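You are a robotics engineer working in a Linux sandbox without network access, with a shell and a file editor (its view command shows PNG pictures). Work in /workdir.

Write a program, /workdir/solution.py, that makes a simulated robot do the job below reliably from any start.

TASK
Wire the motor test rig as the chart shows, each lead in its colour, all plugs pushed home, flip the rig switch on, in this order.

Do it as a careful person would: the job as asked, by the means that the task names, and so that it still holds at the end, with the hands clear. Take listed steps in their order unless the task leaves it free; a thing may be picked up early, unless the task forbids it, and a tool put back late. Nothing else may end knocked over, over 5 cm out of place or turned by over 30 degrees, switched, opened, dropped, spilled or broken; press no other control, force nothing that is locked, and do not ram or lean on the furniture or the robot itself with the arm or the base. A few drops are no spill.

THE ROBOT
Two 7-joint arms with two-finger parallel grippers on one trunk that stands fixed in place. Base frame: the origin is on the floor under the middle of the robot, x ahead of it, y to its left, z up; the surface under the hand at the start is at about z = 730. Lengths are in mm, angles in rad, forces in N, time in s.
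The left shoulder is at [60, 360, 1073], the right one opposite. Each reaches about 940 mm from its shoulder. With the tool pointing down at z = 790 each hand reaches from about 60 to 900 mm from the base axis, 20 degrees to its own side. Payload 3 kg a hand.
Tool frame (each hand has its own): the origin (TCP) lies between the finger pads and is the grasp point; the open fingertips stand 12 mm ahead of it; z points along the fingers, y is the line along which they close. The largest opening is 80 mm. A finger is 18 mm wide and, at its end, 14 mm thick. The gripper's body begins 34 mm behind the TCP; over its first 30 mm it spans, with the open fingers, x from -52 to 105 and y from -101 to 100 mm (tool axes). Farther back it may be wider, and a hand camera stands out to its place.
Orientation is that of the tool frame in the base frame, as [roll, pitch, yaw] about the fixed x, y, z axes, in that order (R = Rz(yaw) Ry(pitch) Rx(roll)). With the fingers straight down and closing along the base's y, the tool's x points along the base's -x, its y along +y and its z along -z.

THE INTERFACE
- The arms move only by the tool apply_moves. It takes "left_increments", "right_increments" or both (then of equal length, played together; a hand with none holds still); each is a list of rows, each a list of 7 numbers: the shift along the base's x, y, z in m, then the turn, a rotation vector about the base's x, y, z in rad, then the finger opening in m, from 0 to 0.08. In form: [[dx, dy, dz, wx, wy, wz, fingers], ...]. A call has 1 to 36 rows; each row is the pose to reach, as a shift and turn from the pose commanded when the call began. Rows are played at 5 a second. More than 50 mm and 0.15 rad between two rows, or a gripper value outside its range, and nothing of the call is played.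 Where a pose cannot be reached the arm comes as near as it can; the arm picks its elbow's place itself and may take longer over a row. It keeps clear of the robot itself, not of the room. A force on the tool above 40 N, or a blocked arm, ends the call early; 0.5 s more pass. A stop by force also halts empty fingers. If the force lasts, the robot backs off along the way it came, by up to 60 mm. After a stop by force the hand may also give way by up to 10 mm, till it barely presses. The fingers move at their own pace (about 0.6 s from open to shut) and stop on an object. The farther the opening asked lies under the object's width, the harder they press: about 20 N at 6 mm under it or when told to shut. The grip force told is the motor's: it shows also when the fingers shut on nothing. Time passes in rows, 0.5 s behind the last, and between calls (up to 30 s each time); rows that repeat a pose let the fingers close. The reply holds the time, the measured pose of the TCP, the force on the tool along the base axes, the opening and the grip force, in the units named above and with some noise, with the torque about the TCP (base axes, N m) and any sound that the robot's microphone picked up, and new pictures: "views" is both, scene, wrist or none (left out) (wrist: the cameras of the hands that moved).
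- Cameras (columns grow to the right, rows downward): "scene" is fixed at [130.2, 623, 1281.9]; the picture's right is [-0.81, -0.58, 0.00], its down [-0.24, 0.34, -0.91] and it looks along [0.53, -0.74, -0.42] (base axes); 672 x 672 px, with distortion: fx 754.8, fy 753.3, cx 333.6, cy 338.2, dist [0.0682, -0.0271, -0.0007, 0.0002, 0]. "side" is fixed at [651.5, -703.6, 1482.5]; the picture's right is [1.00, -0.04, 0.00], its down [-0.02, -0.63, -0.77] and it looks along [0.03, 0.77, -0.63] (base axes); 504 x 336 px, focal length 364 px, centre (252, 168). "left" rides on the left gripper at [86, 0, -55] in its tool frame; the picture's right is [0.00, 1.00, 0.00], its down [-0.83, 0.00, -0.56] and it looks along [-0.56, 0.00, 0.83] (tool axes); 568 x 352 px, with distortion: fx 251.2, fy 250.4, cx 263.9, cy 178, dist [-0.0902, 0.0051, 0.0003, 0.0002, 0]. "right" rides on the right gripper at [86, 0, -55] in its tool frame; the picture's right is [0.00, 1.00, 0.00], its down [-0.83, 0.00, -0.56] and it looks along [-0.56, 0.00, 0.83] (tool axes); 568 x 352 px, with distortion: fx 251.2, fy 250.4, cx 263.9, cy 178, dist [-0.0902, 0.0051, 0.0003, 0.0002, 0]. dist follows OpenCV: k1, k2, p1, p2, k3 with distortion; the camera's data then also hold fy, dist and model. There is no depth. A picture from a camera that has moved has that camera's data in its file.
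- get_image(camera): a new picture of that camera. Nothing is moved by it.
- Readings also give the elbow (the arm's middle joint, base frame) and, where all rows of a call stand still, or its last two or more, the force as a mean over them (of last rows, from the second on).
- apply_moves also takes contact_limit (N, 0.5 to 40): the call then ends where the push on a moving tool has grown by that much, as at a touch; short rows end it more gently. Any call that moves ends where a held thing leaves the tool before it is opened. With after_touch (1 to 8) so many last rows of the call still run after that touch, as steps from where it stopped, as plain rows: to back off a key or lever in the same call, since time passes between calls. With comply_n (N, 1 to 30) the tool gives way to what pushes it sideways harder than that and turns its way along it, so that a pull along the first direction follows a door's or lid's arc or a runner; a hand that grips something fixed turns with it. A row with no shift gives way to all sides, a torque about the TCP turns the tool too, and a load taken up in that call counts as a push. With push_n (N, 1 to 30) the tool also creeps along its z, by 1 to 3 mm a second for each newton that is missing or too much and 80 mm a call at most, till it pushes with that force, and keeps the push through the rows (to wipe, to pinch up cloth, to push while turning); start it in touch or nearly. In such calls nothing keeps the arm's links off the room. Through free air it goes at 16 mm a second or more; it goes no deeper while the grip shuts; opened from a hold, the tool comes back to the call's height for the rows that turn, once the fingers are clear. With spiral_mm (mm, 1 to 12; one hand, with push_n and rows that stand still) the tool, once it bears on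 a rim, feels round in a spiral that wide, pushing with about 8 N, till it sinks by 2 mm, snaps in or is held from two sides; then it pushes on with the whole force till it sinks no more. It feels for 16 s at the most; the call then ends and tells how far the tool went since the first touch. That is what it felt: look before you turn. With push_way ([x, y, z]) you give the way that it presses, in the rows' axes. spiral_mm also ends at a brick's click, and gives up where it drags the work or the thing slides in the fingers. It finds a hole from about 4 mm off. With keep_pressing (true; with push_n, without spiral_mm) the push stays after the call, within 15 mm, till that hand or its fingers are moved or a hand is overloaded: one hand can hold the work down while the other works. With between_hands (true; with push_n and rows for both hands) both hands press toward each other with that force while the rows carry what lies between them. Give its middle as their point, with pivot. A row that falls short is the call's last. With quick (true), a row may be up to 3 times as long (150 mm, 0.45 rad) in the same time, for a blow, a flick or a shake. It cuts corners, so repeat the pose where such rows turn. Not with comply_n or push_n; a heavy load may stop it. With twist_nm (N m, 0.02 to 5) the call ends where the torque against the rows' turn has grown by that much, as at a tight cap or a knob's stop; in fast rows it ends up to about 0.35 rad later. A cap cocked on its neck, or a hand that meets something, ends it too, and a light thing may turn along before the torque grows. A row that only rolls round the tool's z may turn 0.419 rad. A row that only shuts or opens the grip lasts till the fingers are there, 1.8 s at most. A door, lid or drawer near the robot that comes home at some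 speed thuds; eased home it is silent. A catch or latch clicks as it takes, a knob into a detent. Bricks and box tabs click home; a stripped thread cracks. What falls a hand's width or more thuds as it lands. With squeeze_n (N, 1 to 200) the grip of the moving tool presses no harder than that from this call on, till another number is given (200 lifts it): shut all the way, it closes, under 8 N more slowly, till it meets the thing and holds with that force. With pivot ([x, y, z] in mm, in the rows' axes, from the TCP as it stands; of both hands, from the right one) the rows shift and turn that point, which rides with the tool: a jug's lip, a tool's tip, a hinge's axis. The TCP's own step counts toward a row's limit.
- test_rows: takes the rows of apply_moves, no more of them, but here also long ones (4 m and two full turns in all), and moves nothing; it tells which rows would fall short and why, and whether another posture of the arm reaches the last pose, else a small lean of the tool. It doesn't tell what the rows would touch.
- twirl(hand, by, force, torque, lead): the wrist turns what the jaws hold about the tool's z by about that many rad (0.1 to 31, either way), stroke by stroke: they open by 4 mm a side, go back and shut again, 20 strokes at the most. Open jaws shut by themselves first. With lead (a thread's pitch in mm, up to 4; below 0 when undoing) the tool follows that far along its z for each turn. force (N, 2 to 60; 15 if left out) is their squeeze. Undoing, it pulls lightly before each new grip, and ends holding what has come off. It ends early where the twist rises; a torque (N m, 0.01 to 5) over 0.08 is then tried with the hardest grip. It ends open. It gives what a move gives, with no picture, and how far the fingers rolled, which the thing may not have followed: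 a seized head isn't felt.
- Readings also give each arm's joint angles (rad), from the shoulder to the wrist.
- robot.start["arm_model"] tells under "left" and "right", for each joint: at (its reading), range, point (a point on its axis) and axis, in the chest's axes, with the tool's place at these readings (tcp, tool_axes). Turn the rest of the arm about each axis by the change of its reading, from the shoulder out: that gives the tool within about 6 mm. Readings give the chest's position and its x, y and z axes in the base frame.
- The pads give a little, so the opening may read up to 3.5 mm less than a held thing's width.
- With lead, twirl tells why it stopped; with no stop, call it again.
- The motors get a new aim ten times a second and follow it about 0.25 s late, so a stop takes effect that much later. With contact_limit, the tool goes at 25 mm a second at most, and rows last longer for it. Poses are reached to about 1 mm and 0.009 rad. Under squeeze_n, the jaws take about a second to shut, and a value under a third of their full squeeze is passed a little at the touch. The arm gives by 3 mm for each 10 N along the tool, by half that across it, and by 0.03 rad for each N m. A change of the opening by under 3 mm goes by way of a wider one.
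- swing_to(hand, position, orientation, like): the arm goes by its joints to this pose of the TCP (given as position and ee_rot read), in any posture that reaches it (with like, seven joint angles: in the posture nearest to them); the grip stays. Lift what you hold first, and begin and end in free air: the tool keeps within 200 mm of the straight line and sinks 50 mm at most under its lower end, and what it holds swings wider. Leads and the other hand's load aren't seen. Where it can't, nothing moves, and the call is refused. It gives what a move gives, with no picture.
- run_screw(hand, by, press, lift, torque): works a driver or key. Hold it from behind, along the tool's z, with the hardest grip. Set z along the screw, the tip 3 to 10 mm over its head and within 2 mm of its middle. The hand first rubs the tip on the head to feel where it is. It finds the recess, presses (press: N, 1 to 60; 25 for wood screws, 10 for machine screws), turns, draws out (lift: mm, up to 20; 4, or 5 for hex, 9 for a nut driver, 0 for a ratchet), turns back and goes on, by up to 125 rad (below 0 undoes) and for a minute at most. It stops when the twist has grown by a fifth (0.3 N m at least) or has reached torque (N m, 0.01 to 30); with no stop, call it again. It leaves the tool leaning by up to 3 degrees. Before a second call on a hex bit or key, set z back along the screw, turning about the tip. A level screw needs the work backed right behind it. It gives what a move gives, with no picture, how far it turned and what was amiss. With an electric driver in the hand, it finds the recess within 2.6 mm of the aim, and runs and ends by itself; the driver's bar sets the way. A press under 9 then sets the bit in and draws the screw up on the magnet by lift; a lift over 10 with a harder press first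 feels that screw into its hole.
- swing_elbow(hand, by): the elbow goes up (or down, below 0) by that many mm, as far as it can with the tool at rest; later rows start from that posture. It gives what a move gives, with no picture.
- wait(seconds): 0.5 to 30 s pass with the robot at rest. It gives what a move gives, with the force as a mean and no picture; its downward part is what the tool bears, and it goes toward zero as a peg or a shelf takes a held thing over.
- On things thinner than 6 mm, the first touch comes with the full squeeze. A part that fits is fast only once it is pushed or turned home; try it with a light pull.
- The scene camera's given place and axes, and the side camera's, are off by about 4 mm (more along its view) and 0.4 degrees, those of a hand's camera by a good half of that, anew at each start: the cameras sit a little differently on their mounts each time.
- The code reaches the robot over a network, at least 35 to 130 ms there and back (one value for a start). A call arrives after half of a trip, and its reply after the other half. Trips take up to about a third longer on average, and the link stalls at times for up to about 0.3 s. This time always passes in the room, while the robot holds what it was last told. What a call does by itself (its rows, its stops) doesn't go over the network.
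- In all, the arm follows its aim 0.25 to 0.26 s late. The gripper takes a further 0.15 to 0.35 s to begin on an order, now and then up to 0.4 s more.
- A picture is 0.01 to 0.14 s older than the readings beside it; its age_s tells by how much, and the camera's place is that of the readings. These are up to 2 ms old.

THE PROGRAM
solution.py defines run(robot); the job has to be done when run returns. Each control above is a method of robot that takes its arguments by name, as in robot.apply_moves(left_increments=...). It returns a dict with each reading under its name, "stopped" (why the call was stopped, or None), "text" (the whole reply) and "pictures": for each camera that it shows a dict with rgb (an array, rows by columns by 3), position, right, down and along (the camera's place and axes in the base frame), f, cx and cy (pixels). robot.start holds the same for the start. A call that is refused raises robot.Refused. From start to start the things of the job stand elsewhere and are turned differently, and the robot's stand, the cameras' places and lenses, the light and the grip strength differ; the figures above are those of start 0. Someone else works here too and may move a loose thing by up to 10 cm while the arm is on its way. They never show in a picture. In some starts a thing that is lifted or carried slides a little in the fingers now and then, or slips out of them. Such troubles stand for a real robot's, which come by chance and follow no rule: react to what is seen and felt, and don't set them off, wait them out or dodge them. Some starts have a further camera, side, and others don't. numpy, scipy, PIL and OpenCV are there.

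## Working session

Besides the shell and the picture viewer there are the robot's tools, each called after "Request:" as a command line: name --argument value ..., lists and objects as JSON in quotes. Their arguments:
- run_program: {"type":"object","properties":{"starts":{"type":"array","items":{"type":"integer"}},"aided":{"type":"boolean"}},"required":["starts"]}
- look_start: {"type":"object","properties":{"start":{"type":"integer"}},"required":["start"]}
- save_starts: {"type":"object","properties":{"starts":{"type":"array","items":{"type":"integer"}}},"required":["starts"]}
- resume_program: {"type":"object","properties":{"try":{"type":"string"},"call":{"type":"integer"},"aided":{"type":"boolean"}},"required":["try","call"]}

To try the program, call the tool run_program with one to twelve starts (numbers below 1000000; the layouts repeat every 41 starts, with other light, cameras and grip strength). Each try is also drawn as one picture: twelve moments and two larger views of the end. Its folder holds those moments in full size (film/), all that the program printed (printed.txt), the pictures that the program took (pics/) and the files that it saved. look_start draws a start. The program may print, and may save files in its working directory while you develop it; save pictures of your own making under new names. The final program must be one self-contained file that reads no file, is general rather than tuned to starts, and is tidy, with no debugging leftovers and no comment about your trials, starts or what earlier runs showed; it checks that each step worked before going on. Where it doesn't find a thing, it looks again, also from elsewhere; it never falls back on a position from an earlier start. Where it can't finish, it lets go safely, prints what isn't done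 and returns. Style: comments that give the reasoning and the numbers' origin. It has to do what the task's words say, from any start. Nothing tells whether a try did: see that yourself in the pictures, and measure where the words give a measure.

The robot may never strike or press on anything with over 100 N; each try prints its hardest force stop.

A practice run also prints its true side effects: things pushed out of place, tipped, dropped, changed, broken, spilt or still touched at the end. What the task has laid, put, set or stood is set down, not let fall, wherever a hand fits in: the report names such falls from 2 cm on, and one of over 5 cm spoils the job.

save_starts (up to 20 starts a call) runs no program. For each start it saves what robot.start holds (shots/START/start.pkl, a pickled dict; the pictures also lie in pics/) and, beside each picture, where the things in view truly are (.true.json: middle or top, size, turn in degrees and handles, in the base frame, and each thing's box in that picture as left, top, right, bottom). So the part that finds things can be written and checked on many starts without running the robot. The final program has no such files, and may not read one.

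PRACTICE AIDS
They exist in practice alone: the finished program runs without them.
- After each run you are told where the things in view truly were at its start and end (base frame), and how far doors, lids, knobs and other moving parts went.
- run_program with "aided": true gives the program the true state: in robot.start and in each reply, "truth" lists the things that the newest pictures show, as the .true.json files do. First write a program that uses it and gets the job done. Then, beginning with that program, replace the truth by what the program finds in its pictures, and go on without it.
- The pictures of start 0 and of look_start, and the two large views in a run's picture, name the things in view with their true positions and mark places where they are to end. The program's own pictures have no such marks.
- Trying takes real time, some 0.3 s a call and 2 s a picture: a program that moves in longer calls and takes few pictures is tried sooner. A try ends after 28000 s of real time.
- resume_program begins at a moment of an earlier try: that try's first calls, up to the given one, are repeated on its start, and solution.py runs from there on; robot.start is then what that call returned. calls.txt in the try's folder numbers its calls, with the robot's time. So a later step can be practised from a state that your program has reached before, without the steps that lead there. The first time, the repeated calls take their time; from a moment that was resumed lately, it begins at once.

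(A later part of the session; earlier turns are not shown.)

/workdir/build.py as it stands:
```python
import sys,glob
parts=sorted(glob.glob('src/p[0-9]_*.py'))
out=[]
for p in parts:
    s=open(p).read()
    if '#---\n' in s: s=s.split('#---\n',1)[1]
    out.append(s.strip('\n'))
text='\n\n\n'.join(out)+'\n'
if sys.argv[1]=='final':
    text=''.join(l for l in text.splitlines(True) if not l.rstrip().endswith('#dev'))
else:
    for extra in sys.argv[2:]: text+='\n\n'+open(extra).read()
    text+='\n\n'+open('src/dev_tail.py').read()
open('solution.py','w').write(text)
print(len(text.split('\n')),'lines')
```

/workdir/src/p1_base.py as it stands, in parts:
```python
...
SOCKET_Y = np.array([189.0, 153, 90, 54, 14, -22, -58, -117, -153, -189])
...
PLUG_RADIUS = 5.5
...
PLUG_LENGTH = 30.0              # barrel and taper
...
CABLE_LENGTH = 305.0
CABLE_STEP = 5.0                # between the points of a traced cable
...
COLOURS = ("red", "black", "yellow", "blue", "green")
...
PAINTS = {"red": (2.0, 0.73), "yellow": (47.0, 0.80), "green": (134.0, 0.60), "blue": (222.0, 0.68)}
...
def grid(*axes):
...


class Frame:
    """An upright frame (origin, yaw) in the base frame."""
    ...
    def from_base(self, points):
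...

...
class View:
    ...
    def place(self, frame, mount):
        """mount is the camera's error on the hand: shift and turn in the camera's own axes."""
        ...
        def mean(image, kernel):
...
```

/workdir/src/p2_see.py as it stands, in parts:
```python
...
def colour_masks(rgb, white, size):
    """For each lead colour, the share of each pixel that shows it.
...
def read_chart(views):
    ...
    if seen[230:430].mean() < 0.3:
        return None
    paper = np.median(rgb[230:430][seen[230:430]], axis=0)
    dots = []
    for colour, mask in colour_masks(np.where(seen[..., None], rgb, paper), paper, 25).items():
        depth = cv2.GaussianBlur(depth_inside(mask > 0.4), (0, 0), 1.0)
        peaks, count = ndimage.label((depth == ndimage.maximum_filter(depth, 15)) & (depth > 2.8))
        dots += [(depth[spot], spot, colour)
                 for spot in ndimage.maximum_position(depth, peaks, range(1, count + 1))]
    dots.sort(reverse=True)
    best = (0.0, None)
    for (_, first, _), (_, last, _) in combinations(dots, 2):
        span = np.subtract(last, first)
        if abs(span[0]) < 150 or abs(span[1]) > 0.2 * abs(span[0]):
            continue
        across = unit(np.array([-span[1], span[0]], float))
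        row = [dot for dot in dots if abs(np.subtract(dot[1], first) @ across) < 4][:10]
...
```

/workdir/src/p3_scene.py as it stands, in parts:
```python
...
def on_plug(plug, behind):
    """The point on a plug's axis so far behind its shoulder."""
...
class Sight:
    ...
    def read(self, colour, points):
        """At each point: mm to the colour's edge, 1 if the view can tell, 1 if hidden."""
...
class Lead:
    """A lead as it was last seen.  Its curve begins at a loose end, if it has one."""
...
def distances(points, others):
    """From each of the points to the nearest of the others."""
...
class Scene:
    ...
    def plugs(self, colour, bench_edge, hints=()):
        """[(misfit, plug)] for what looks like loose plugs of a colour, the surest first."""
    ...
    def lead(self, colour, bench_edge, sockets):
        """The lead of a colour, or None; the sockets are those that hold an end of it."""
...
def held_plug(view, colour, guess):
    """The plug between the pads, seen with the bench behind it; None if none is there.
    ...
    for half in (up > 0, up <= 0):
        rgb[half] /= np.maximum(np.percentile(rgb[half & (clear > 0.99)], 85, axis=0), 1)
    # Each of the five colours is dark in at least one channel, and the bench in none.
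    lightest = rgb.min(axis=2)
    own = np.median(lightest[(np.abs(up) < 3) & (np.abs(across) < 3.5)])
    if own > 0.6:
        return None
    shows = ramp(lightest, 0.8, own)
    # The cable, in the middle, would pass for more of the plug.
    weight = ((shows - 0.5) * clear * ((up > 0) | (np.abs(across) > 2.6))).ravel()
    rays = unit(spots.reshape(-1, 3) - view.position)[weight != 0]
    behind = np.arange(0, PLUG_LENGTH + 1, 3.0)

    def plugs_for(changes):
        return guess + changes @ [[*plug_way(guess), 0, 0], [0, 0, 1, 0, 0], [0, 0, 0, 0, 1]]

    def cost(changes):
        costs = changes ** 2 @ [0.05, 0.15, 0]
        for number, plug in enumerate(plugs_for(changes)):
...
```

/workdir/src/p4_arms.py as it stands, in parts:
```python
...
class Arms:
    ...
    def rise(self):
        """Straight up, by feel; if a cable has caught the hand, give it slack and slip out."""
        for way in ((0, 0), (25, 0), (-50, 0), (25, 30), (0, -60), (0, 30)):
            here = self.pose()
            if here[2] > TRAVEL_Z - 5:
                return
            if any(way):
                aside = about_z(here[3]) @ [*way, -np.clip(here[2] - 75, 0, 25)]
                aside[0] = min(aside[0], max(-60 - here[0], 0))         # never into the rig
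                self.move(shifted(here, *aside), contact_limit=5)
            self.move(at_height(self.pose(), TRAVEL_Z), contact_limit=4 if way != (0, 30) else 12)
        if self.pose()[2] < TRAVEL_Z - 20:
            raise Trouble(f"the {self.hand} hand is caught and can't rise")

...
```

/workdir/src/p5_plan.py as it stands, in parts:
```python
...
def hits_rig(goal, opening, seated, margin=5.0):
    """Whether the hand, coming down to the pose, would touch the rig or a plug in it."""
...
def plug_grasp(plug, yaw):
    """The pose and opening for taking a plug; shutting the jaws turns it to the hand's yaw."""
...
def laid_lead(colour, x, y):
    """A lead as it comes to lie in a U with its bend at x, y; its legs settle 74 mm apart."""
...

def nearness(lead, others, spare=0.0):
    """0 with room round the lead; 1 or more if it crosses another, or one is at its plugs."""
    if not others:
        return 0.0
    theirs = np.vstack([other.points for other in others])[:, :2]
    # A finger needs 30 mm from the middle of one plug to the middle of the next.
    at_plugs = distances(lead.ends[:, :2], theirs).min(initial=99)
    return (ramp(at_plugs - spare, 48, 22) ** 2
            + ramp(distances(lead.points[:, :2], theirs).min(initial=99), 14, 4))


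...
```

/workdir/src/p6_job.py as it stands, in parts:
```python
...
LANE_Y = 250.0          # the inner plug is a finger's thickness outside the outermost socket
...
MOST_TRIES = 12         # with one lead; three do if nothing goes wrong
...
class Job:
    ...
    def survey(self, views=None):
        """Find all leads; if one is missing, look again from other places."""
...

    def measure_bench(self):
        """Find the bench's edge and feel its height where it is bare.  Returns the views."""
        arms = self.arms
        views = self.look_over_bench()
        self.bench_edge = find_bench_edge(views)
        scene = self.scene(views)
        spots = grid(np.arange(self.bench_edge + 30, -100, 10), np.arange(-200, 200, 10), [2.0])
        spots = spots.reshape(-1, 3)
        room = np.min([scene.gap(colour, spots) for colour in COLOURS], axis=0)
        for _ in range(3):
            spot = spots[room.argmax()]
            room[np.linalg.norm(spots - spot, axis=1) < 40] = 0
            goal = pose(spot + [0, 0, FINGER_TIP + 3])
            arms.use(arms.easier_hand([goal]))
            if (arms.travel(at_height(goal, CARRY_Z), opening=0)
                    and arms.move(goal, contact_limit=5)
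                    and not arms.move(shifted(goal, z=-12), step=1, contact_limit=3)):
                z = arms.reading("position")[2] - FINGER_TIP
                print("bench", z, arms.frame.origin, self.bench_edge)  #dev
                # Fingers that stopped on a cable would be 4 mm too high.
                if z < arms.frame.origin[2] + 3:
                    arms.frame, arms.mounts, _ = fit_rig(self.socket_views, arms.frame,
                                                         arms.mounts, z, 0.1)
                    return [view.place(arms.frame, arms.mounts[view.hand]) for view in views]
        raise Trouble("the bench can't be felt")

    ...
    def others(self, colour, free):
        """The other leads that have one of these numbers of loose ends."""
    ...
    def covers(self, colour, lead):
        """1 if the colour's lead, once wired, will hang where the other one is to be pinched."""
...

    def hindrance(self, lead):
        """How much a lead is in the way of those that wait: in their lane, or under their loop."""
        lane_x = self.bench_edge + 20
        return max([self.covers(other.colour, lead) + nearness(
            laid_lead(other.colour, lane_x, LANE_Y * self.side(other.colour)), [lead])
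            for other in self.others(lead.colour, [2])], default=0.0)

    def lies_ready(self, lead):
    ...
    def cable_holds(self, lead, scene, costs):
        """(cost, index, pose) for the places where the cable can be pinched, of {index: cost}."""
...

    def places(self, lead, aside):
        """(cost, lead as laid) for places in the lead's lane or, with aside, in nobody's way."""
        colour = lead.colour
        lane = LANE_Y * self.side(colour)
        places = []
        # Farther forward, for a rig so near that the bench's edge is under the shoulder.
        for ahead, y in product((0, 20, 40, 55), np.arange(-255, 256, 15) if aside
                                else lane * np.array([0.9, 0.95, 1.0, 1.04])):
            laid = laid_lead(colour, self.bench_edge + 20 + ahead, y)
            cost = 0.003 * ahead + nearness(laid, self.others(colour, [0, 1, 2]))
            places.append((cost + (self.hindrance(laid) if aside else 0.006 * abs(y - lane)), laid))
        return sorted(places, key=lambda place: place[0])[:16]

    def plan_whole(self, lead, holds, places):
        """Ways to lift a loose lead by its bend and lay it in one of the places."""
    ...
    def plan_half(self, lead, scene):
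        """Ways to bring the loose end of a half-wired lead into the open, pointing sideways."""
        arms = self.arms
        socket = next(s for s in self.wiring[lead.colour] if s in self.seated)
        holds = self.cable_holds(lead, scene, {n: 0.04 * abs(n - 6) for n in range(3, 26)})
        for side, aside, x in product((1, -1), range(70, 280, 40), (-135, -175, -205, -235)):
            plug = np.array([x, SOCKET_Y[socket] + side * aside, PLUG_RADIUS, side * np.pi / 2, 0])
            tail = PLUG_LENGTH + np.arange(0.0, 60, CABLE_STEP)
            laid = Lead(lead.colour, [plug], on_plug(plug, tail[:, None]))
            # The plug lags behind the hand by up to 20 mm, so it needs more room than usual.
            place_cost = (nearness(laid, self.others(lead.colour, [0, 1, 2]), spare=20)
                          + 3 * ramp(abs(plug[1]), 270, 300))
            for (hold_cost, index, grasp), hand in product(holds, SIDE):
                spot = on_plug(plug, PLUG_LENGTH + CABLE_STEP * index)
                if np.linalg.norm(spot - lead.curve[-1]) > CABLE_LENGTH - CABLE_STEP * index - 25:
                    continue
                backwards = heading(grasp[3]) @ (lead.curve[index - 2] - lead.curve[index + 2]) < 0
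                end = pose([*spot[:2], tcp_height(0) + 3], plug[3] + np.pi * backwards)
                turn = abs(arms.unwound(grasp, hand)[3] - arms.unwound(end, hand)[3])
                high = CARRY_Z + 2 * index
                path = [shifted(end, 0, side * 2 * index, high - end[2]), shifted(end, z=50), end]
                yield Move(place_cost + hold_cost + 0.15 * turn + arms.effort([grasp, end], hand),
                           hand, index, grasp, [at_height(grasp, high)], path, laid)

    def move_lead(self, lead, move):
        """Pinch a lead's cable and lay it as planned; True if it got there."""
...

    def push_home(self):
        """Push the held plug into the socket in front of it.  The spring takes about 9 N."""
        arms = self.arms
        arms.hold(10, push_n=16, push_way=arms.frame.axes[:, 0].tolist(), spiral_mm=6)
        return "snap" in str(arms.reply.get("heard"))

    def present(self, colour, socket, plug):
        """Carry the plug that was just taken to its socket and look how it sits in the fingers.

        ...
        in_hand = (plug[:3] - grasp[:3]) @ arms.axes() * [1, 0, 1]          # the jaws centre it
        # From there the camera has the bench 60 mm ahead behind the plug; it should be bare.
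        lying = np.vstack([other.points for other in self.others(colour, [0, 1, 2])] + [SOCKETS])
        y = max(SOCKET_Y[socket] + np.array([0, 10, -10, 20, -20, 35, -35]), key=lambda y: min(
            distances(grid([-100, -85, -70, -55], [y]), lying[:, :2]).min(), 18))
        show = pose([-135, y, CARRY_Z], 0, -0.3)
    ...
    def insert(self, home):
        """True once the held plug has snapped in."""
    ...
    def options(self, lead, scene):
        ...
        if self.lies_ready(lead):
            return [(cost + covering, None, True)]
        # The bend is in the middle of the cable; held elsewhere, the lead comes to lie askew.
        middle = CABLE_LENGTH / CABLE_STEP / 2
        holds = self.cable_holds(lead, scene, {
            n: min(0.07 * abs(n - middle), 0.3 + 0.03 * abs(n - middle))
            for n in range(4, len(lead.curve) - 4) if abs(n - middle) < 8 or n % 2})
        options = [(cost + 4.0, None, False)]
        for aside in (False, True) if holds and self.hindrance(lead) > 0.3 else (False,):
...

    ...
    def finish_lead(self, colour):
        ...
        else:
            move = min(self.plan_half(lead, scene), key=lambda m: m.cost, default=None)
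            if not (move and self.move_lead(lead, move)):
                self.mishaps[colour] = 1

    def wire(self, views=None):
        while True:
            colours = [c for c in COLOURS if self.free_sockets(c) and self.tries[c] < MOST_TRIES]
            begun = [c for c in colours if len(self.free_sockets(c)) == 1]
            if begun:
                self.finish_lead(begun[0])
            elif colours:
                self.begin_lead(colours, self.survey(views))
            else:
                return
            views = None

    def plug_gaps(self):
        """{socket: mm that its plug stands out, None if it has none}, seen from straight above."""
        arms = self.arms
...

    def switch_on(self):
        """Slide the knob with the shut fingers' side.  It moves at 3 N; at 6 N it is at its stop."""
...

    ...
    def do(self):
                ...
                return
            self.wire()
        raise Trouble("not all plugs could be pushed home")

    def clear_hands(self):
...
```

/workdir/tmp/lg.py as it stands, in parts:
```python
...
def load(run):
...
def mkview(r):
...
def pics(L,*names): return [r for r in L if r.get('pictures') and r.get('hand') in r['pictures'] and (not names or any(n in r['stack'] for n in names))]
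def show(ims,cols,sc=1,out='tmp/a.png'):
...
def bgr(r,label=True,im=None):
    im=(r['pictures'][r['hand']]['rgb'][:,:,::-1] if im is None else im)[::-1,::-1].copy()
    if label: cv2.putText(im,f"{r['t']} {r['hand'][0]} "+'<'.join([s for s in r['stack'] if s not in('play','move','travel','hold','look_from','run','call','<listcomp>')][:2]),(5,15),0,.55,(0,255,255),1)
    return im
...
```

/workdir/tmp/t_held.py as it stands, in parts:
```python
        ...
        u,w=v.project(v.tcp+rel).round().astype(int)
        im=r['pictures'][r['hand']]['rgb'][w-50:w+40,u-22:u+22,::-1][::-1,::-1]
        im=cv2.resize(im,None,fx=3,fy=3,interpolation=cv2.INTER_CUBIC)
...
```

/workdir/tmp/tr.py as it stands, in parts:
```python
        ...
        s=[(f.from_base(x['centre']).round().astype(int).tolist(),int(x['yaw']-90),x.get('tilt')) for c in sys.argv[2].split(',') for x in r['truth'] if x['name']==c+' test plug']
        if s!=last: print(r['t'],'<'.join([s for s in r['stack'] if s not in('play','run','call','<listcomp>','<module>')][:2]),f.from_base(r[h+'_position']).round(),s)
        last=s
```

```bash
cd /workdir && cat tmp/second.py; python tmp/second.py 015
```

```text
import sys,re,glob
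rows=[]
for f in sorted(sum((glob.glob(f'runs/{b}_start*/dev.txt') for b in sys.argv[1:]),[])):
    L=open(f).read().split('\n'); last=None
    for i,l in enumerate(L):
        m=re.match(r'  note (\w+) (\(.*\))',l)
        if m: last=(m[1],eval(m[2]))
        m=re.match(r'[\d.]+ wire (\w+) (\d)',l)
        if m and len(last[1][1])==2 and any(x.startswith('  in') for x in L[i:i+6]):
            nxt=next((k for k in range(i+1,len(L)) if L[k].startswith('  note '+m[1]+' (')),None)
            if nxt is None: continue
            p=eval(L[nxt].split(' ',4)[4])[1]; P=sorted(last[1][1],key=lambda q:-abs(q[1]))
            w=L[nxt+1].split()
            rows.append((m[1],m[2],f.split('/')[1],[round(v) for v in P[0][:2]],[round(v) for v in P[1][:2]],'->',p and p[0],' '.join(w[5:]) if w[1]=='wire' else ' '.join(w)[:30]))
for r in sorted(rows): print(*r)
black 3 015_start41 [-123, 294] [-126, 226] -> [-148.5, 241.5, 5.5, 1.5] 0.34 0.0 0
black 3 015_start42 [-124, 281] [-124, 216] -> [-141.7, 237.1, 5.5, 1.4] 0.37 0.0 -0.15
black 3 015_start43 [-131, 308] [-122, 242] -> [-157.2, 238.8, 5.8, 1.5] 0.33 0.0 -0.15
black 3 015_start44 [-135, 301] [-119, 254] -> [-153.9, 241.0, 5.5, 1.5] 0.33 0.0 0
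black 3 015_start45 [-134, 282] [-127, 222] -> [-151.7, 228.4, 5.5, 1.0] 0.34 0.0 0
black 3 015_start46 [-131, 310] [-120, 212] -> [-151.9, 244.5, 5.8, 1.4] 0.39 0.0 0.15
black 3 015_start47 [-106, 293] [-106, 225] -> [-134.7, 236.0, 5.8, 1.3] 0.38 0.0 0.3
black 3 015_start48 [-103, 287] [-108, 222] -> [-129.3, 237.3, 5.5, 1.3] 0.35 0.0 0.3
black 3 015_start50 [-122, 288] [-127, 222] -> [-141.6, 239.9, 6.5, 1.4] 0.39 0.0 0.15
black 3 015_start51 [-130, 320] [-125, 239] -> [-156.2, 245.5, 5.5, 1.5] 0.43 0.0 -0.15
black 3 015_start52 [-130, 300] [-122, 235] -> [-149.9, 242.7, 5.5, 1.5] 0.32 0.0 0
blue 5 015_start41 [-141, -237] [-139, -191] -> [-150.1, -188.3, 5.5, -1.5] 0.31 0.0 0.15
blue 5 015_start42 [-57, -246] [-56, -200] -> [-98.5, -200.7, 6.4, -1.0] 0.23 0.0 0
blue 5 015_start43 [-124, -280] [-140, -204] -> [-154.0, -206.0, 6.2, -1.4] 0.34 0.0 0
blue 5 015_start44 [-109, -282] [-86, -212] -> [-132.6, -247.8, 6.0, -1.2] 0.23 0.0 0
blue 5 015_start45 [-126, -277] [-138, -207] -> [-164.4, -197.4, 6.0, -1.5] 0.26 0.0 0
blue 5 015_start46 [-127, -265] [-138, -191] -> [-147.3, -217.8, 6.3, -1.5] 0.25 0.0 0
blue 5 015_start47 [-120, -281] [-137, -201] -> [-140.9, -226.6, 6.2, -1.4] 0.35 0.0 0
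blue 5 015_start48 [-109, -252] [-186, -178] -> [-137.5, -192.7, 6.1, -1.4] 0.35 0.0 0.15
blue 5 015_start50 [-148, -306] [-117, -221] -> [-169.8, -200.4, 6.8, -1.5] 0.32 0.0 0.15
blue 5 015_start51 [-136, -291] [-129, -216] -> [-155.8, -224.8, 5.5, -1.5] 0.29 0.0 0
blue 5 015_start52 [-141, -296] [-122, -224] -> [-163.5, -212.2, 6.0, -1.5] 0.39 0.0 0.3
green 6 015_start41 [-134, -254] [-135, -210] -> [-135.4, -243.0, 5.5, -1.4] 0.29 0.0 -0.15
green 6 015_start42 [-120, -282] [-130, -210] -> [-137.1, -245.4, 6.7, -1.3] 0.24 0.0 -0.15
green 6 015_start43 [-135, -314] [-125, -250] -> [-146.1, -267.3, 5.7, -1.5] 0.27 0.0 0
green 6 015_start44 [-72, -296] [-70, -227] -> [-112.6, -228.5, 6.0, -1.0] 0.39 0.0 0.3
green 6 015_start45 [-134, -254] [-127, -217] -> [-135.1, -240.2, 5.5, -1.3] 0.43 0.0 -0.3
green 6 015_start46 [-117, -238] [-132, -209] -> [-121.3, -219.5, 5.5, -1.3] 0.58 0.0 0.45
green 6 015_start47 [-126, -286] [-125, -229] -> [-136.7, -253.8, 5.8, -1.4] 0.3 0.0 0
green 6 015_start48 [-120, -288] [-135, -213] -> [-137.9, -249.4, 5.5, -1.3] 0.32 0.0 -0.15
green 6 015_start50 [-122, -278] [-131, -210] -> [-127.5, -259.5, 5.5, -1.3] 0.24 0.0 0
green 6 015_start51 [-128, -284] [-122, -222] -> [-132.3, -259.5, 5.5, -1.4] 0.24 0.0 0
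green 6 015_start52 [-130, -296] [-128, -228] -> [-148.9, -244.1, 5.5, -1.4] 0.26 0.0 0.15
red 2 015_start41 [-119, 286] [-110, 218] -> [-133.9, 254.6, 5.5, 0.7] 0.25 0.0 0
red 2 015_start42 [-122, 254] [-151, 172] -> [-128.4, 244.4, 5.8, 0.7] 0.21 0.0 0
red 2 015_start43 [-128, 300] [-131, 226] -> [-139.0, 275.3, 6.2, 1.3] 0.27 0.0 0
red 2 015_start44 [-124, 272] [-132, 204] -> [-121.8, 263.8, 5.8, 1.4] 0.25 0.0 0
red 2 015_start45 [-126, 288] [-129, 212] -> [-136.4, 265.9, 5.5, 1.3] 0.25 0.0 0
red 2 015_start46 [-130, 307] [-129, 220] -> [-141.1, 279.1, 5.5, 1.3] 0.24 0.0 0
red 2 015_start47 [-67, 274] [-60, 229] -> [-68.4, 268.6, 5.5, 0.9] 0.41 0.0 -0.45
red 2 015_start48 [-112, 293] [-104, 218] -> [-126.1, 269.5, 5.8, 1.2] 0.26 0.0 0
red 2 015_start50 [-128, 306] [-133, 206] -> [-149.8, 254.8, 6.2, 1.3] 0.27 0.0 0
red 2 015_start51 [-125, 303] [-129, 221] -> [-137.1, 273.0, 5.8, 1.3] 0.25 0.0 0
red 2 015_start52 [-134, 311] [-126, 243] -> [-148.6, 277.4, 6.0, 1.4] 0.22 0.0 0
yellow 4 015_start41 [-165, -311] [-113, -239] -> [-183.5, -151.2, 5.8, -1.6] 0.5 0.0 0.3
yellow 4 015_start42 [-122, -292] [-134, -207] -> [-158.0, -171.2, 7.0, -1.5] 0.43 0.0 0
yellow 4 015_start43 [-132, -284] [-130, -219] -> [-164.5, -177.5, 6.2, -1.6] 0.45 0.0 0
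yellow 4 015_start44 [-78, -301] [-76, -225] -> [-124.4, -212.8, 7.0, -1.3] no plan yellow [np.float64(2.6
yellow 4 015_start45 [-138, -291] [-129, -247] -> [-182.5, -155.2, 6.5, -1.6] 0.35 0.0 0.15
yellow 4 015_start46 [-83, -305] [-72, -228] -> [-136.6, -205.6, 7.0, -1.4] 0.84 0.0 0.3
yellow 4 015_start47 [-148, -305] [-111, -238] -> [-174.7, -161.6, 6.5, -1.7] 0.5 0.0 0
yellow 4 015_start48 [-150, -307] [-113, -240] -> [-173.0, -163.8, 6.8, -1.7] 0.64 0.0 -0.3
yellow 4 015_start50 [-150, -306] [-113, -237] -> [-175.1, -164.1, 6.2, -1.7] 0.68 0.0 0.15
yellow 4 015_start51 [-121, -270] [-142, -206] -> [-161.2, -168.2, 6.5, -1.5] 0.37 0.0 0
yellow 4 015_start52 [-121, -288] [-144, -209] -> [-165.0, -170.2, 6.5, -1.6] 0.43 0.0 0.15
```

```bash
cd /workdir && cat tmp/t_held.py; cat > tmp/v_held.py <<'E'
import sys,re; sys.path.insert(0,'tmp')
from lg import *
ims=[]
for spec in sys.argv[1:]:
    run,t=spec.split(':'); L=load('runs/'+run)
    r=next(r for r in pics(L,'present') if r['t']>float(t))
    im=bgr(r,False); h,w=im.shape[:2]; cx=w-int(r['pictures'][r['hand']]['cx'])
    c=cv2.resize(im[20:170,cx-60:cx+60],None,fx=3,fy=3,interpolation=cv2.INTER_CUBIC)
    cv2.putText(c,spec[4:],(5,15),0,.55,(0,255,255),1); ims.append(c)
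show(ims,4)
E
python tmp/v_held.py 015_start41:511 015_start44:1577 015_start45:821 015_start45:919 015_start47:513 015_start47:905 015_start51:743 015_start44:355
```

```text
import sys,re; sys.path.insert(0,'tmp')
from inhand import *
ims=[]
for run in sys.argv[1:]:
    L=load(run); G=[eval(l[l.index('['):l.index(']')+1]) for l in open(run+'/dev.txt') if l.startswith('  held')]
    R=[r for r in pics(L,'present') if not r['stopped']]; out=[]
    for r,g in zip(R,G):
        v=mkview(r); c,rel,yaw,tilt,x=held(r)
        p=held_plug(v,c,np.array(g))
        true=tilt-90 if tilt<90 else 90-tilt
        e=(p[:3]+3*plug_way(p)-v.tcp-rel) if p is not None else None
        out.append(f"{c[:3]} true {true} guess {np.degrees(g[4]):.0f} "+('None' if p is None else f"err {np.degrees(p[4])-true:.1f} {e[[0,2]]}"))
        u,w=v.project(v.tcp+rel).round().astype(int)
        im=r['pictures'][r['hand']]['rgb'][w-50:w+40,u-22:u+22,::-1][::-1,::-1]
        im=cv2.resize(im,None,fx=3,fy=3,interpolation=cv2.INTER_CUBIC)
        if p is not None: cv2.putText(im,f"{np.degrees(p[4])-true:.1f}",(5,260),0,.55,(0,255,255),1)
        ims.append(im)
    print(run,' | '.join(out))
show(ims[:40],10,1)
```

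View /workdir/tmp/a.png

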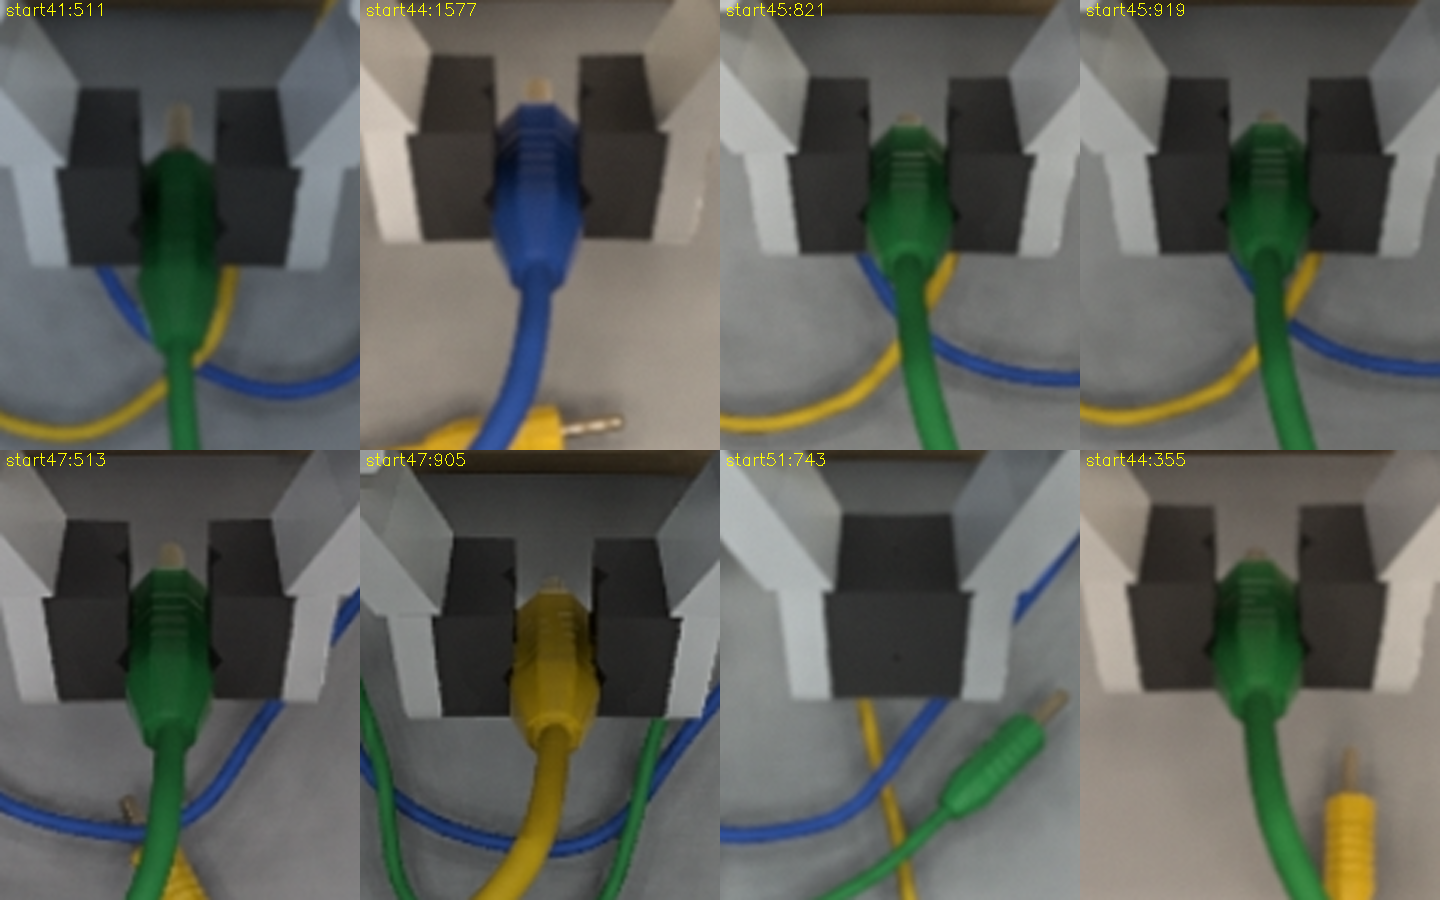

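```bash
cd /workdir && grep -B3 "54.1" runs/015_start46/dev.txt | cut -c1-170; cat > tmp/stops.py <<'E'
import sys,glob; sys.path.insert(0,'tmp')
from lg import *
for run in sorted(sum((glob.glob(f'runs/{b}_start*') for b in sys.argv[1:]),[])):
    L=load(run)
    for i,r in enumerate(L):
        if not r.get('stopped') or 'push_home' in r['stack'] or 'switch_on' in r['stack'] or 'measure_bench' in r['stack']: continue
        h=r['hand']; f=Frame(*r['frame']); A=Rotation.from_euler('xyz',r[h+'_ee_rot']).as_matrix()
        st='<'.join([s for s in r['stack'] if s not in('play','run','call','<listcomp>','<module>','move')][:2])
        print(run[5:],i+1,r['t'],h[0],st,f.from_base(r[h+'_position']),'%.2f'%np.arctan2(-A[0,1],A[1,1]),'F',np.array(r[h+'_force']),r['kw'].get('contact_limit'),r['stopped'][:150].replace('stopped in ',''))
E
python tmp/stops.py 015
```

```text
  in [ 0.2 -0.3 -0.7 -0.  -0. ] 0.2
  note yellow ([0.17, 0.15, 0.83], [[-136.6, -205.6, 7.0, -1.4]], [-157.0, -41.0, 9.0])
612.1 wire yellow 7 right 0.84 0.0 0.3
  take [ 1.3 -0.4 54.1  0.  -0. ] FAILED
015_start41 171 541.8 r put_back<plug_in [-141.8 -208.8   22. ] 0.00 F [0.1 0.5 0.7] 5 row 2 (right hand): the force on the tool changed by as much as was asked; the commanded pose now lies on the row's line, as far along as t
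015_start43 53 183.4 r take<plug_in [-143.  -203.3   13.5] 0.08 F [-0.1  1.2 -0.9] 4 row 6 (right hand): the force on the tool changed by as much as was asked; the commanded pose now lies on the row's line, as far along as t
015_start44 71 224.2 l take<plug_in [-123.3  259.7   13.1] 1.37 F [-0.5 -0.1  0.8] 4 row 5 (left hand): the force on the tool changed by as much as was asked; the commanded pose now lies on the row's line, as far along as th
015_start44 310 884.4 r take<plug_in [-126.5 -209.2   24.2] -1.51 F [ 0.5 -0.1  0.3] 4 row 3 (right hand): the force on the tool changed by as much as was asked; the commanded pose now lies on the row's line, as far along as t
015_start44 527 1610.8 r put_back<plug_in [-136.1 -244.9   14.9] -1.10 F [-0.2  0.8 -0.4] 5 row 2 (right hand): the force on the tool changed by as much as was asked; the commanded pose now lies on the row's line, as far along as t
015_start46 39 134.5 r hold<take [-204.   194.1   12. ] 1.54 F [-0.9  0.2  2.3] None row 1 (right hand): the force on the tool passed its limit at 40 N (the readings are from after the stop); the commanded pose is now the me
015_start47 57 171.9 l take<plug_in [-71.8 265.9  13.6] 0.49 F [ 0.4 -0.6  1.1] 4 row 6 (left hand): the force on the tool changed by as much as was asked; the commanded pose now lies on the row's line, as far along as th
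015_start47 183 547.4 r put_back<plug_in [-138.1 -250.4   15. ] -1.35 F [-0.2 -0.3  0.4] 5 row 2 (right hand): the force on the tool changed by as much as was asked; the commanded pose now lies on the row's line, as far along as t
015_start47 298 874.4 r take<plug_in [-114.7 -237.9   13.5] -0.03 F [-0.6 -0.7  0.5] 4 row 3 (right hand): the force on the tool changed by as much as was asked; the commanded pose now lies on the row's line, as far along as t
015_start52 314 906.4 l take<plug_in [-148.1 -209.2   12.9] 0.08 F [ 0.4 -0.1  1.7] 4 row 4 (left hand): the force on the tool changed by as much as was asked; the commanded pose now lies on the row's line, as far along as th
```

```bash
cd /workdir && python tmp/calls.py runs/015_start46 612,630 j; python tmp/calls.py runs/015_start44 1549,1570 j; python - <<'E'
import sys; sys.path.insert(0,'tmp')
from lg import *
L=load('runs/015_start46')
for r in L:
    if 614<r['t']<624 and 'take' in r['stack']: print(r['text'][:900]); print(np.array(r['kw']['right_increments'])*[1000,1000,1000,1,1,1,1000]); break
E
```

```text
202 612.1 r move<travel<look_from 10 [-100.8 -221.2  153.1] 0.00 -0.35 g 80.0 F [ 0.2 -1.  -1.3] [ 2.  -0.9 -1.8  2.2 -0.8  1.3  0.8]   
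203 616.3 r move<park<use 9 [-192.4 -472.1  299.1] 0.00 0.00 g 80.0 F [-0.3 -0.3  0. ] [ 0.9 -1.2 -1.2  2.5 -1.   1.5  0.3]   
204 619.7 r move<travel<look_from 14 [-134.4 -199.3  105.1] -1.14 0.17 g 24.7 F [ 0.  -0.3  0.3] [ 2.4 -0.3 -2.2  2.6 -0.9  0.5  2.1]   
205 622.3 r move<take<plug_in 2 [-136.2 -201.8   68.2] -1.13 0.16 g 24.7 F [-0.6  0.1  0.1] [ 2.8 -0.3 -2.7  2.6 -0.9  0.4  2.1]   ['right hand out of reach, approached as far as the arm can: row 2 (row 2: joint 1, 7 at its end (1 is at the shoulder); short by 40.0 mm and 0.017 rad)']
206 625.8 r move<rise<take 2 [-135.3 -203.   139.4] -1.13 0.16 g 24.7 F [ 0.9  0.9 -0.8] [ 2.5 -0.1 -2.3  2.6 -0.5  0.5  1.8]   
207 629.1 r move<park<use 13 [-190.  -472.7  298.8] -0.00 0.00 g 79.8 F [-0.1 -0.6  0. ] [ 2.   0.5 -2.5  2.6  0.3  1.  -0.7]   
506 1549.8 r move<travel<look_from 12 [-126.2 -207.6  151.2] -0.01 -0.36 g 80.1 F [0.2 0.  0.3] [ 2.3 -1.1 -1.8  1.9 -0.9  1.4  0.8]   
507 1554.1 r move<park<use 12 [-289.7 -523.3  300.7] 0.00 0.00 g 80.1 F [-0.9  0.8 -1.2] [ 1.  -1.2 -1.2  2.5 -1.   1.5  0.3]   
508 1557.6 r move<travel<look_from 14 [-134.9 -243.8  103.5] -1.25 0.17 g 18.8 F [-0.1  0.2  0.2] [ 2.6 -0.5 -2.4  2.2 -0.8  0.7  2.1]   
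509 1560.3 r move<take<plug_in 2 [-133.  -244.3   55.7] -1.24 0.17 g 18.8 F [-1.6 -0.3  1.6] [ 2.9 -0.6 -2.7  2.2 -0.8  0.6  2.1]   ['right hand out of reach, approached as far as the arm can: row 2 (row 2: joint 1, 7 at its end (1 is at the shoulder); short by 27.0 mm and 0.017 rad)']
510 1564.3 r move<rise<take 3 [-131.5 -244.5  139.4] -1.24 0.17 g 18.8 F [-0.5  0.6  0. ] [ 2.6 -0.4 -2.4  2.2 -0.7  0.7  2. ]   
511 1567.7 r move<park<use 14 [-289.9 -520.8  296.9] -0.00 -0.00 g 80.0 F [0.  0.5 0.3] [ 2.   0.5 -2.5  2.6  0.3  1.  -0.7]   
t: 622.3
left_position: [432.6, 540.6, 1031.0]
left_ee_rot: [3.138, 0.002, 3.14]
left_force: [-0.2, 0.0, 0.4]
left_ft_torque: [-0.03, 0.01, -0.02]
left_grip_width: 79.7
left_gripper_force: 0.0
left_joint angles: [-0.003, -0.393, -0.436, 2.555, -0.202, 0.953, -0.293]
left_elbow: [6.6, 398.6, 1394.9]
right_position: [483.3, -269.8, 798.5]
right_ee_rot: [-3.138, 0.162, 2.009]
right_force: [-0.6, 0.1, 0.1]
right_ft_torque: [0.01, 0.0, -0.02]
right_grip_width: 24.7
right_gripper_force: 0.1
right_joint angles: [2.834, -0.321, -2.7, 2.552, -0.88, 0.38, 2.08]
right_elbow: [232.1, -380.0, 1351.1]
right hand out of reach, approached as far as the arm can: row 2 (row 2: joint 1, 7 at its end (1 is at the shoulder); short by 40.0 mm and 0.017 rad)
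right joints allow a turn about the tool's z of: [0.0, -5.934]
chest position: [0.1, 0.1, 1073.0]
chest axes: [[1.0, 0.0, 0.0], [0.0, 1.0, 0.0], [0.0, 0.0
[[ -1.6  -1.  -39.5   0.   -0.    0.   25.1]
 [ -3.1  -2.1 -79.   -0.   -0.    0.   25.1]]
```

```bash
cd /workdir && cp -r src tmp/src_015 && python - <<'E'
def sub(path, old, new):
    s=open(path).read(); assert s.count(old)==1,(path,old,s.count(old)); open(path,'w').write(s.replace(old,new))
P3,P5,P6='src/p3_scene.py','src/p5_plan.py','src/p6_job.py'
sub(P3,'''    # The cable, in the middle, would pass for more of the plug.
    weight = ((shows - 0.5) * clear * ((up > 0) | (np.abs(across) > 2.6))).ravel()
''','''    # The cable, in the middle, would pass for more of the plug, and so would leads behind it.
    masks = colour_masks(rgb, np.ones(3), 3)
    foreign = ndimage.maximum_filter(sum(masks[c] for c in PAINTS if c != colour) > 0.3, 3)
    weight = ((shows - 0.5) * clear * ~foreign * ((up > 0) | (np.abs(across) > 2.6))).ravel()
''')
sub(P5,'''def nearness(lead, others, spare=0.0):''','''def loose_end(colour, x, y, side):
    """The last 90 mm of a half-wired lead, with the plug at x, y and pointing to that side."""
    plug = np.array([x, y, PLUG_RADIUS, side * np.pi / 2, 0])
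    tail = PLUG_LENGTH + np.arange(0.0, 60, CABLE_STEP)
    return Lead(colour, [plug], on_plug(plug, tail[:, None]))


def nearness(lead, others, spare=0.0):''')
sub(P6,'''    def hindrance(self, lead):
        """How much a lead is in the way of those that wait: in their lane, or under their loop."""
        lane_x = self.bench_edge + 20
        return max([self.covers(other.colour, lead) + nearness(
            laid_lead(other.colour, lane_x, LANE_Y * self.side(other.colour)), [lead])
            for other in self.others(lead.colour, [2])], default=0.0)
''','''    def landing(self, lead):
        """Where the second plug of a lead in its lane comes to lie when the first is wired.

        The cable draws it 30 mm back, to 243 mm from the socket that is farther from the lane.
        """
        side = self.side(lead.colour)
        x = max(np.mean([plug[0] for plug in lead.plugs]) - 30, -200)
        inner = (side * SOCKET_Y[list(self.wiring[lead.colour])]).min()
        return loose_end(lead.colour, x, side * (inner + np.sqrt(243 ** 2 - x ** 2)), side)

    def landing_cost(self, lead):
        """0 if there will be room for the fingers and the hand at that place."""
        end = self.landing(lead)
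        plug = end.plugs[0]
        return (0.7 * nearness(end, self.others(lead.colour, [1, 2]), spare=8)
                + 0.3 * hits_rig(*plug_grasp(plug, plug[3]), self.seated))

    def hindrance(self, lead):
        """How much a loose lead is in the way of the others that are still to be wired."""
        costs = [nearness(other, [lead], spare=20) for other in self.others(lead.colour, [1])]
        for other in self.others(lead.colour, [2]):
            laid = laid_lead(other.colour, self.bench_edge + 20, LANE_Y * self.side(other.colour))
            costs.append(self.covers(other.colour, lead) + max(
                nearness(laid, [lead]), 0.7 * nearness(self.landing(laid), [lead], spare=8)))
        return max(costs, default=0.0)
''')
sub(P6,'''    def places(self, lead, aside):''','''    def bend_holds(self, lead, scene):
        """The bend is in the middle of the cable; held elsewhere, the lead comes to lie askew."""
        middle = CABLE_LENGTH / CABLE_STEP / 2
        return self.cable_holds(lead, scene, {
            n: min(0.07 * abs(n - middle), 0.3 + 0.03 * abs(n - middle))
            for n in range(4, len(lead.curve) - 4) if abs(n - middle) < 8 or n % 2})

    def places(self, lead, aside):''')
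sub(P6,'''            places.append((cost + (self.hindrance(laid) if aside else 0.006 * abs(y - lane)), laid))
''','''            cost += self.hindrance(laid) if aside else self.landing_cost(laid) + 0.006 * abs(y - lane)
            places.append((cost, laid))
''')
sub(P6,'''            plug = np.array([x, SOCKET_Y[socket] + side * aside, PLUG_RADIUS, side * np.pi / 2, 0])
            tail = PLUG_LENGTH + np.arange(0.0, 60, CABLE_STEP)
            laid = Lead(lead.colour, [plug], on_plug(plug, tail[:, None]))
''','''            laid = loose_end(lead.colour, x, SOCKET_Y[socket] + side * aside, side)
            plug = laid.plugs[0]
''')
sub(P6,'''            return [(cost + covering, None, True)]
        # The bend is in the middle of the cable; held elsewhere, the lead comes to lie askew.
        middle = CABLE_LENGTH / CABLE_STEP / 2
        holds = self.cable_holds(lead, scene, {
            n: min(0.07 * abs(n - middle), 0.3 + 0.03 * abs(n - middle))
            for n in range(4, len(lead.curve) - 4) if abs(n - middle) < 8 or n % 2})
''','''            return [(cost + covering + self.landing_cost(lead), None, True)]
        holds = self.bend_holds(lead, scene)
''')
sub(P6,'''            move = min(self.plan_half(lead, scene), key=lambda m: m.cost, default=None)
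            if not (move and self.move_lead(lead, move)):
                self.mishaps[colour] = 1
''','''            move = min(self.plan_half(lead, scene), key=lambda m: m.cost, default=None)
            if not (self.move_lead(lead, move) if move else self.make_room(lead)):
                self.mishaps[colour] = 1

    def make_room(self, lead):
        """Take away a loose lead that lies at the free plug of a half-wired one."""
        near = [other.colour for other in self.others(lead.colour, [2])
                if nearness(lead, [other]) > 0.3 and self.tries[other.colour] < MOST_TRIES]
        scene = self.survey() if near else None
        moves = [move for other in self.others(lead.colour, [2]) if other.colour in near
                 for move in self.plan_whole(other, self.bend_holds(other, scene),
                                             self.places(other, aside=True))]
        move = min(moves, key=lambda m: m.cost, default=None)
        if not (move and self.move_lead(self.leads[move.laid.colour], move)):
            return False
        self.mishaps[lead.colour] = 0
        return True
''')
sub(P6,'''                return
            self.wire()
''','''                return
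            # A plug that had no room may have it now that the others are wired.
            self.tries = dict.fromkeys(COLOURS, 0)
            self.wire()
''')
sub(P6,"distances(grid([-100, -85, -70, -55], [y]), lying[:, :2]).min(), 18))","distances(grid(np.arange(-130, -50, 15), [y]), lying[:, :2]).min(), 18))")
sub(P6,"# From there the camera has the bench 60 mm ahead behind the plug; it should be bare.","# From there the camera has the next 80 mm of bench behind the plug; it should be bare.")
E
cat > tmp/t_held2.py <<'E'
import sys,re,glob,importlib; sys.path.insert(0,'tmp')
from lg import *
from p3_scene import held_plug
for run in sorted(sum((glob.glob(f'runs/{b}_start*') for b in sys.argv[1:]),[])):
    T=open(run+'/dev.txt').read().split('\n'); items=[]; c=None
    for l in T:
        m=re.match(r'([\d.]+) wire (\w+)',l)
        if m: t,c=float(m[1]),m[2]
        if l.startswith('  held') and l.count('[')==2: items.append((t,c,eval(l[l.index('['):l.index(']')+1]),np.array(l[l.rindex('[')+1:-1].split(),float)))
    if not items: continue
    R=pics(load(run),'present'); out=[]
    for t,c,g,old in items:
        r=next(r for r in R if r['t']>t); p=held_plug(mkview(r),c,np.array(g)); d=p-g
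        out.append(f"{c[:3]} {old[4]:.2f}"+(f">{d[4]:.2f}({d[0]:.1f},{d[2]:.1f})" if abs(d[4]-old[4])>0.015 else ''))
    print(run[5:],' '.join(out))
E
python tmp/t_held2.py 013 015
```

```text
013_start12 blu -0.03 blu 0.00 gre 0.00 gre 0.00 yel 0.01 yel 0.05 red 0.00 red -0.05 bla 0.03 bla 0.06
013_start13 yel 0.01 yel -0.11 gre 0.03 gre 0.00 blu 0.01 blu 0.20 blu 0.00 bla 0.06 bla 0.03 red 0.03 red -0.03>-0.01(0.3,-0.3)
013_start16 red 0.03 red 0.00 bla 0.01 bla 0.05 blu 0.05 blu 0.04 yel 0.00 yel 0.03 gre 0.01 gre 0.04
013_start20 blu 0.04 blu 0.01 gre 0.00 gre 0.03 yel 0.01 yel -0.03 red 0.01 red -0.03 bla 0.03 bla 0.01
013_start22 gre 0.03 gre 0.00 red 0.05 red 0.01 bla 0.04 bla 0.01 yel 0.04 yel 0.00 blu 0.03 blu 0.00
013_start27 red 0.04 red 0.03 blu 0.04 blu 0.00 yel 0.06 yel 0.00 gre 0.01 gre 0.03 bla 0.01 bla 0.01
013_start31 red 0.03 red 0.08 bla 0.11>0.13(0.2,-0.3) bla 0.00 blu 0.16 blu -0.04 gre 0.06 gre -0.03 yel 0.04 yel -0.04
013_start38 red -0.03 red 0.01 bla 0.00 bla 0.03 yel 0.04 yel -0.10 gre 0.01 gre 0.00 blu 0.00 blu -0.01
015_start41 blu 0.00 blu -0.01 yel 0.08 yel 0.00 gre 0.16>0.18(-3.8,0.3) gre 0.00 gre 0.00 red 0.01 red 0.00 bla 0.03>0.00(-0.7,-0.2) bla 0.03>0.01(-0.5,-0.1)
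015_start42 blu 0.04 blu -0.06 gre 0.10 gre -0.03 yel 0.03 yel -0.04 bla 0.04 bla 0.03 red 0.01 red 0.00
015_start43 blu 0.00 blu 0.04 red 0.03 red -0.01 gre 0.03 gre 0.01 yel 0.04 yel -0.01 bla 0.05 bla 0.01>0.03(0.2,-0.3)
015_start44 red 0.03 red -0.08 gre 0.01 gre -0.09 bla 0.10 bla 0.01 yel 0.03 blu -0.09 blu 0.15 blu -0.01
015_start45 blu 0.05 blu 0.03 yel 0.10 yel 0.03 red -0.01 red 0.01 gre 0.21>0.04(-1.0,-0.1) gre 0.11>0.04(-1.0,-0.1) gre 0.03 bla 0.01 bla -0.01
015_start46 red 0.03 red 0.03 bla 0.05 bla -0.03 yel -0.01 yel -0.07 blu -0.04 blu -0.06 gre 0.00 gre -0.06
015_start47 red 0.04 red 0.05 blu 0.00 blu 0.00 gre 0.05 gre 0.14 gre 0.04 bla 0.10 bla 0.03 yel 0.03 yel 0.01 yel 0.03
015_start48 red 0.03 red -0.03 bla 0.03 bla 0.00 blu 0.04 blu 0.00 gre 0.01 gre 0.00 yel 0.03 yel 0.09
015_start50 red 0.04 red 0.01 bla 0.01 bla 0.00 blu 0.00 blu 0.05 gre 0.01 gre 0.00 yel -0.01 yel -0.03
015_start51 red 0.04 red 0.06 bla 0.05 bla 0.05 blu -0.04 blu -0.04 gre -0.01 gre 0.12>0.05(0.3,0.0) yel -0.04 yel 0.00
015_start52 gre -0.03 gre -0.01 red 0.04 red 0.03 bla 0.03 bla 0.05 blu 0.00 blu -0.03 yel 0.03 yel 0.08
```

```bash
cd /workdir && cat > tmp/mkresume.py <<'E'
"""mkresume.py run call 'seated' -> tmp/x_resume.py"""
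import sys; sys.path.insert(0,'tmp')
from lg import *
L=load('runs/'+sys.argv[1]); r=L[int(sys.argv[2])-1]; f,m=L[-1]['frame'],L[-1]['mounts']
print(r['t'],r['stack'][:6])
open('tmp/x_resume.py','w').write(f'''
def _locate(self):
    self.arms.frame = Frame({f[0].tolist()}, {float(f[1])})
    self.arms.mounts = {{k: np.array(v) for k, v in {dict((k,v.tolist()) for k,v in m.items())}.items()}}
    self.arms.hand = {r['hand']!r}
    self.seated = set({sys.argv[3]})
    self.bench_edge = -300.0
    self.wiring = {{'red': (0, 2), 'black': (1, 3), 'yellow': (4, 7), 'blue': (5, 9), 'green': (6, 8)}}
    self.survey()
Job.locate_rig = _locate
Job.read_chart = lambda self: None
Job.measure_bench = lambda self: None
''')
E
python tmp/calls.py runs/015_start44 740,750; head -3 runs/015_start44/calls.txt; grep -n "74[0-9]\.[0-9]" runs/015_start44/calls.txt | head
```

```text
247 741.4 r hold<let_go<leave_socket 3 [-13.2  14.2  60.7] -0.01 0.16 g 18.5 F [-0.7 -0.5  0.2]    
248 743.4 r move<leave_socket<plug_in 1 [-17.2  14.7  93.6] -0.01 0.16 g 18.5 F [ 0.4 -0.3  0.5]    
249 745.8 r move<rise<travel 2 [-17.1  14.4 141.4] -0.01 0.16 g 18.5 F [-0.5  0.5 -0.9]    
250 748.8 r move<travel<look_from 12 [ -97.8 -359.6  154.4] -0.00 -0.34 g 79.4 F [-0.4  0.5 -0.1]    
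1 2.8 s apply_moves
2 5.6 s apply_moves
3 9.2 s apply_moves
247:247 741.4 s apply_moves
248:248 743.4 s apply_moves
249:249 745.8 s apply_moves
250:250 748.8 s apply_moves
```

```bash
cd /workdir && python tmp/mkresume.py 015_start44 249 "[0,1,2,3,4,6,8]" && python build.py dev tmp/x_resume.py && python -m py_compile solution.py
```

```text
745.8 ['play', 'move', 'rise', 'travel', 'look_from', 'look_down']
1746 lines
```

Request:
resume_program --try "015_start44" --call 249

```text
start 44: the program ran to its end; ended at 1149 s after 139 calls; force stops 0; side effects: none; picture: runs/016_start44/film.png
truly, at the start (base frame, mm): red test lead middle [666.0, 291.0, 733.0]; red test plug middle [767.0, 286.0, 736.0], turned 64.0 degrees; red test plug middle [747.0, 244.0, 736.0], turned 64.0 degrees; black test lead middle [500.0, 37.0, 733.0]; black test plug middle [578.0, 97.0, 736.0], turned 115.0 degrees; black test plug middle [597.0, 55.0, 736.0], turned 115.0 degrees; green test lead middle [519.0, -22.0, 733.0]; green test plug middle [611.0, 15.0, 736.0], turned 98.0 degrees; green test plug middle [617.0, -31.0, 736.0], turned 98.0 degrees; yellow test lead middle [492.0, -94.0, 733.0]; yellow test plug middle [588.0, -77.0, 736.0], turned 87.0 degrees; yellow test plug middle [585.0, -123.0, 736.0], turned 87.0 degrees; blue test lead middle [468.0, -206.0, 733.0]; blue test plug middle [561.0, -177.0, 736.0], turned 94.0 degrees; blue test plug middle [564.0, -223.0, 736.0], turned 94.0 degrees; rig switch middle [770.0, 157.0, 813.0], slid to 0.0 (shut 0.0, open 10.0)
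truly, at the end (base frame, mm): red test lead middle [624.0, 127.0, 761.0]; red test plug middle [712.0, 71.0, 783.0], turned -90.0 degrees; red test plug middle [712.0, 170.0, 783.0], turned -91.0 degrees; black test lead middle [622.0, 82.0, 763.0]; black test plug middle [712.0, 134.0, 783.0], turned 90.0 degrees; black test plug middle [712.0, 35.0, 783.0], turned 90.0 degrees; green test lead middle [623.0, -123.0, 758.0]; green test plug middle [712.0, -77.0, 783.0], turned 90.0 degrees; green test plug middle [712.0, -172.0, 783.0], turned 90.0 degrees; yellow test lead middle [626.0, -69.0, 761.0]; yellow test plug middle [712.0, -5.0, 783.0], turned 90.0 degrees; yellow test plug middle [712.0, -136.0, 783.0], turned 90.0 degrees; blue test lead middle [630.0, -119.0, 767.0]; blue test plug middle [713.0, -208.0, 783.0], turned -90.0 degrees; blue test plug middle [712.0, -41.0, 783.0], turned -90.0 degrees; rig switch middle [770.0, 147.0, 813.0], slid to 10.0 (shut 0.0, open 10.0)
truly, parts that move: rig switch slides from 0 (shut) to 10 (open) mm: 0 at the start, 0 to 10 on the way, 10 at the end
knob 166.07243243243244
Done: all five leads are wired as the chart shows, and the rig is on.
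```

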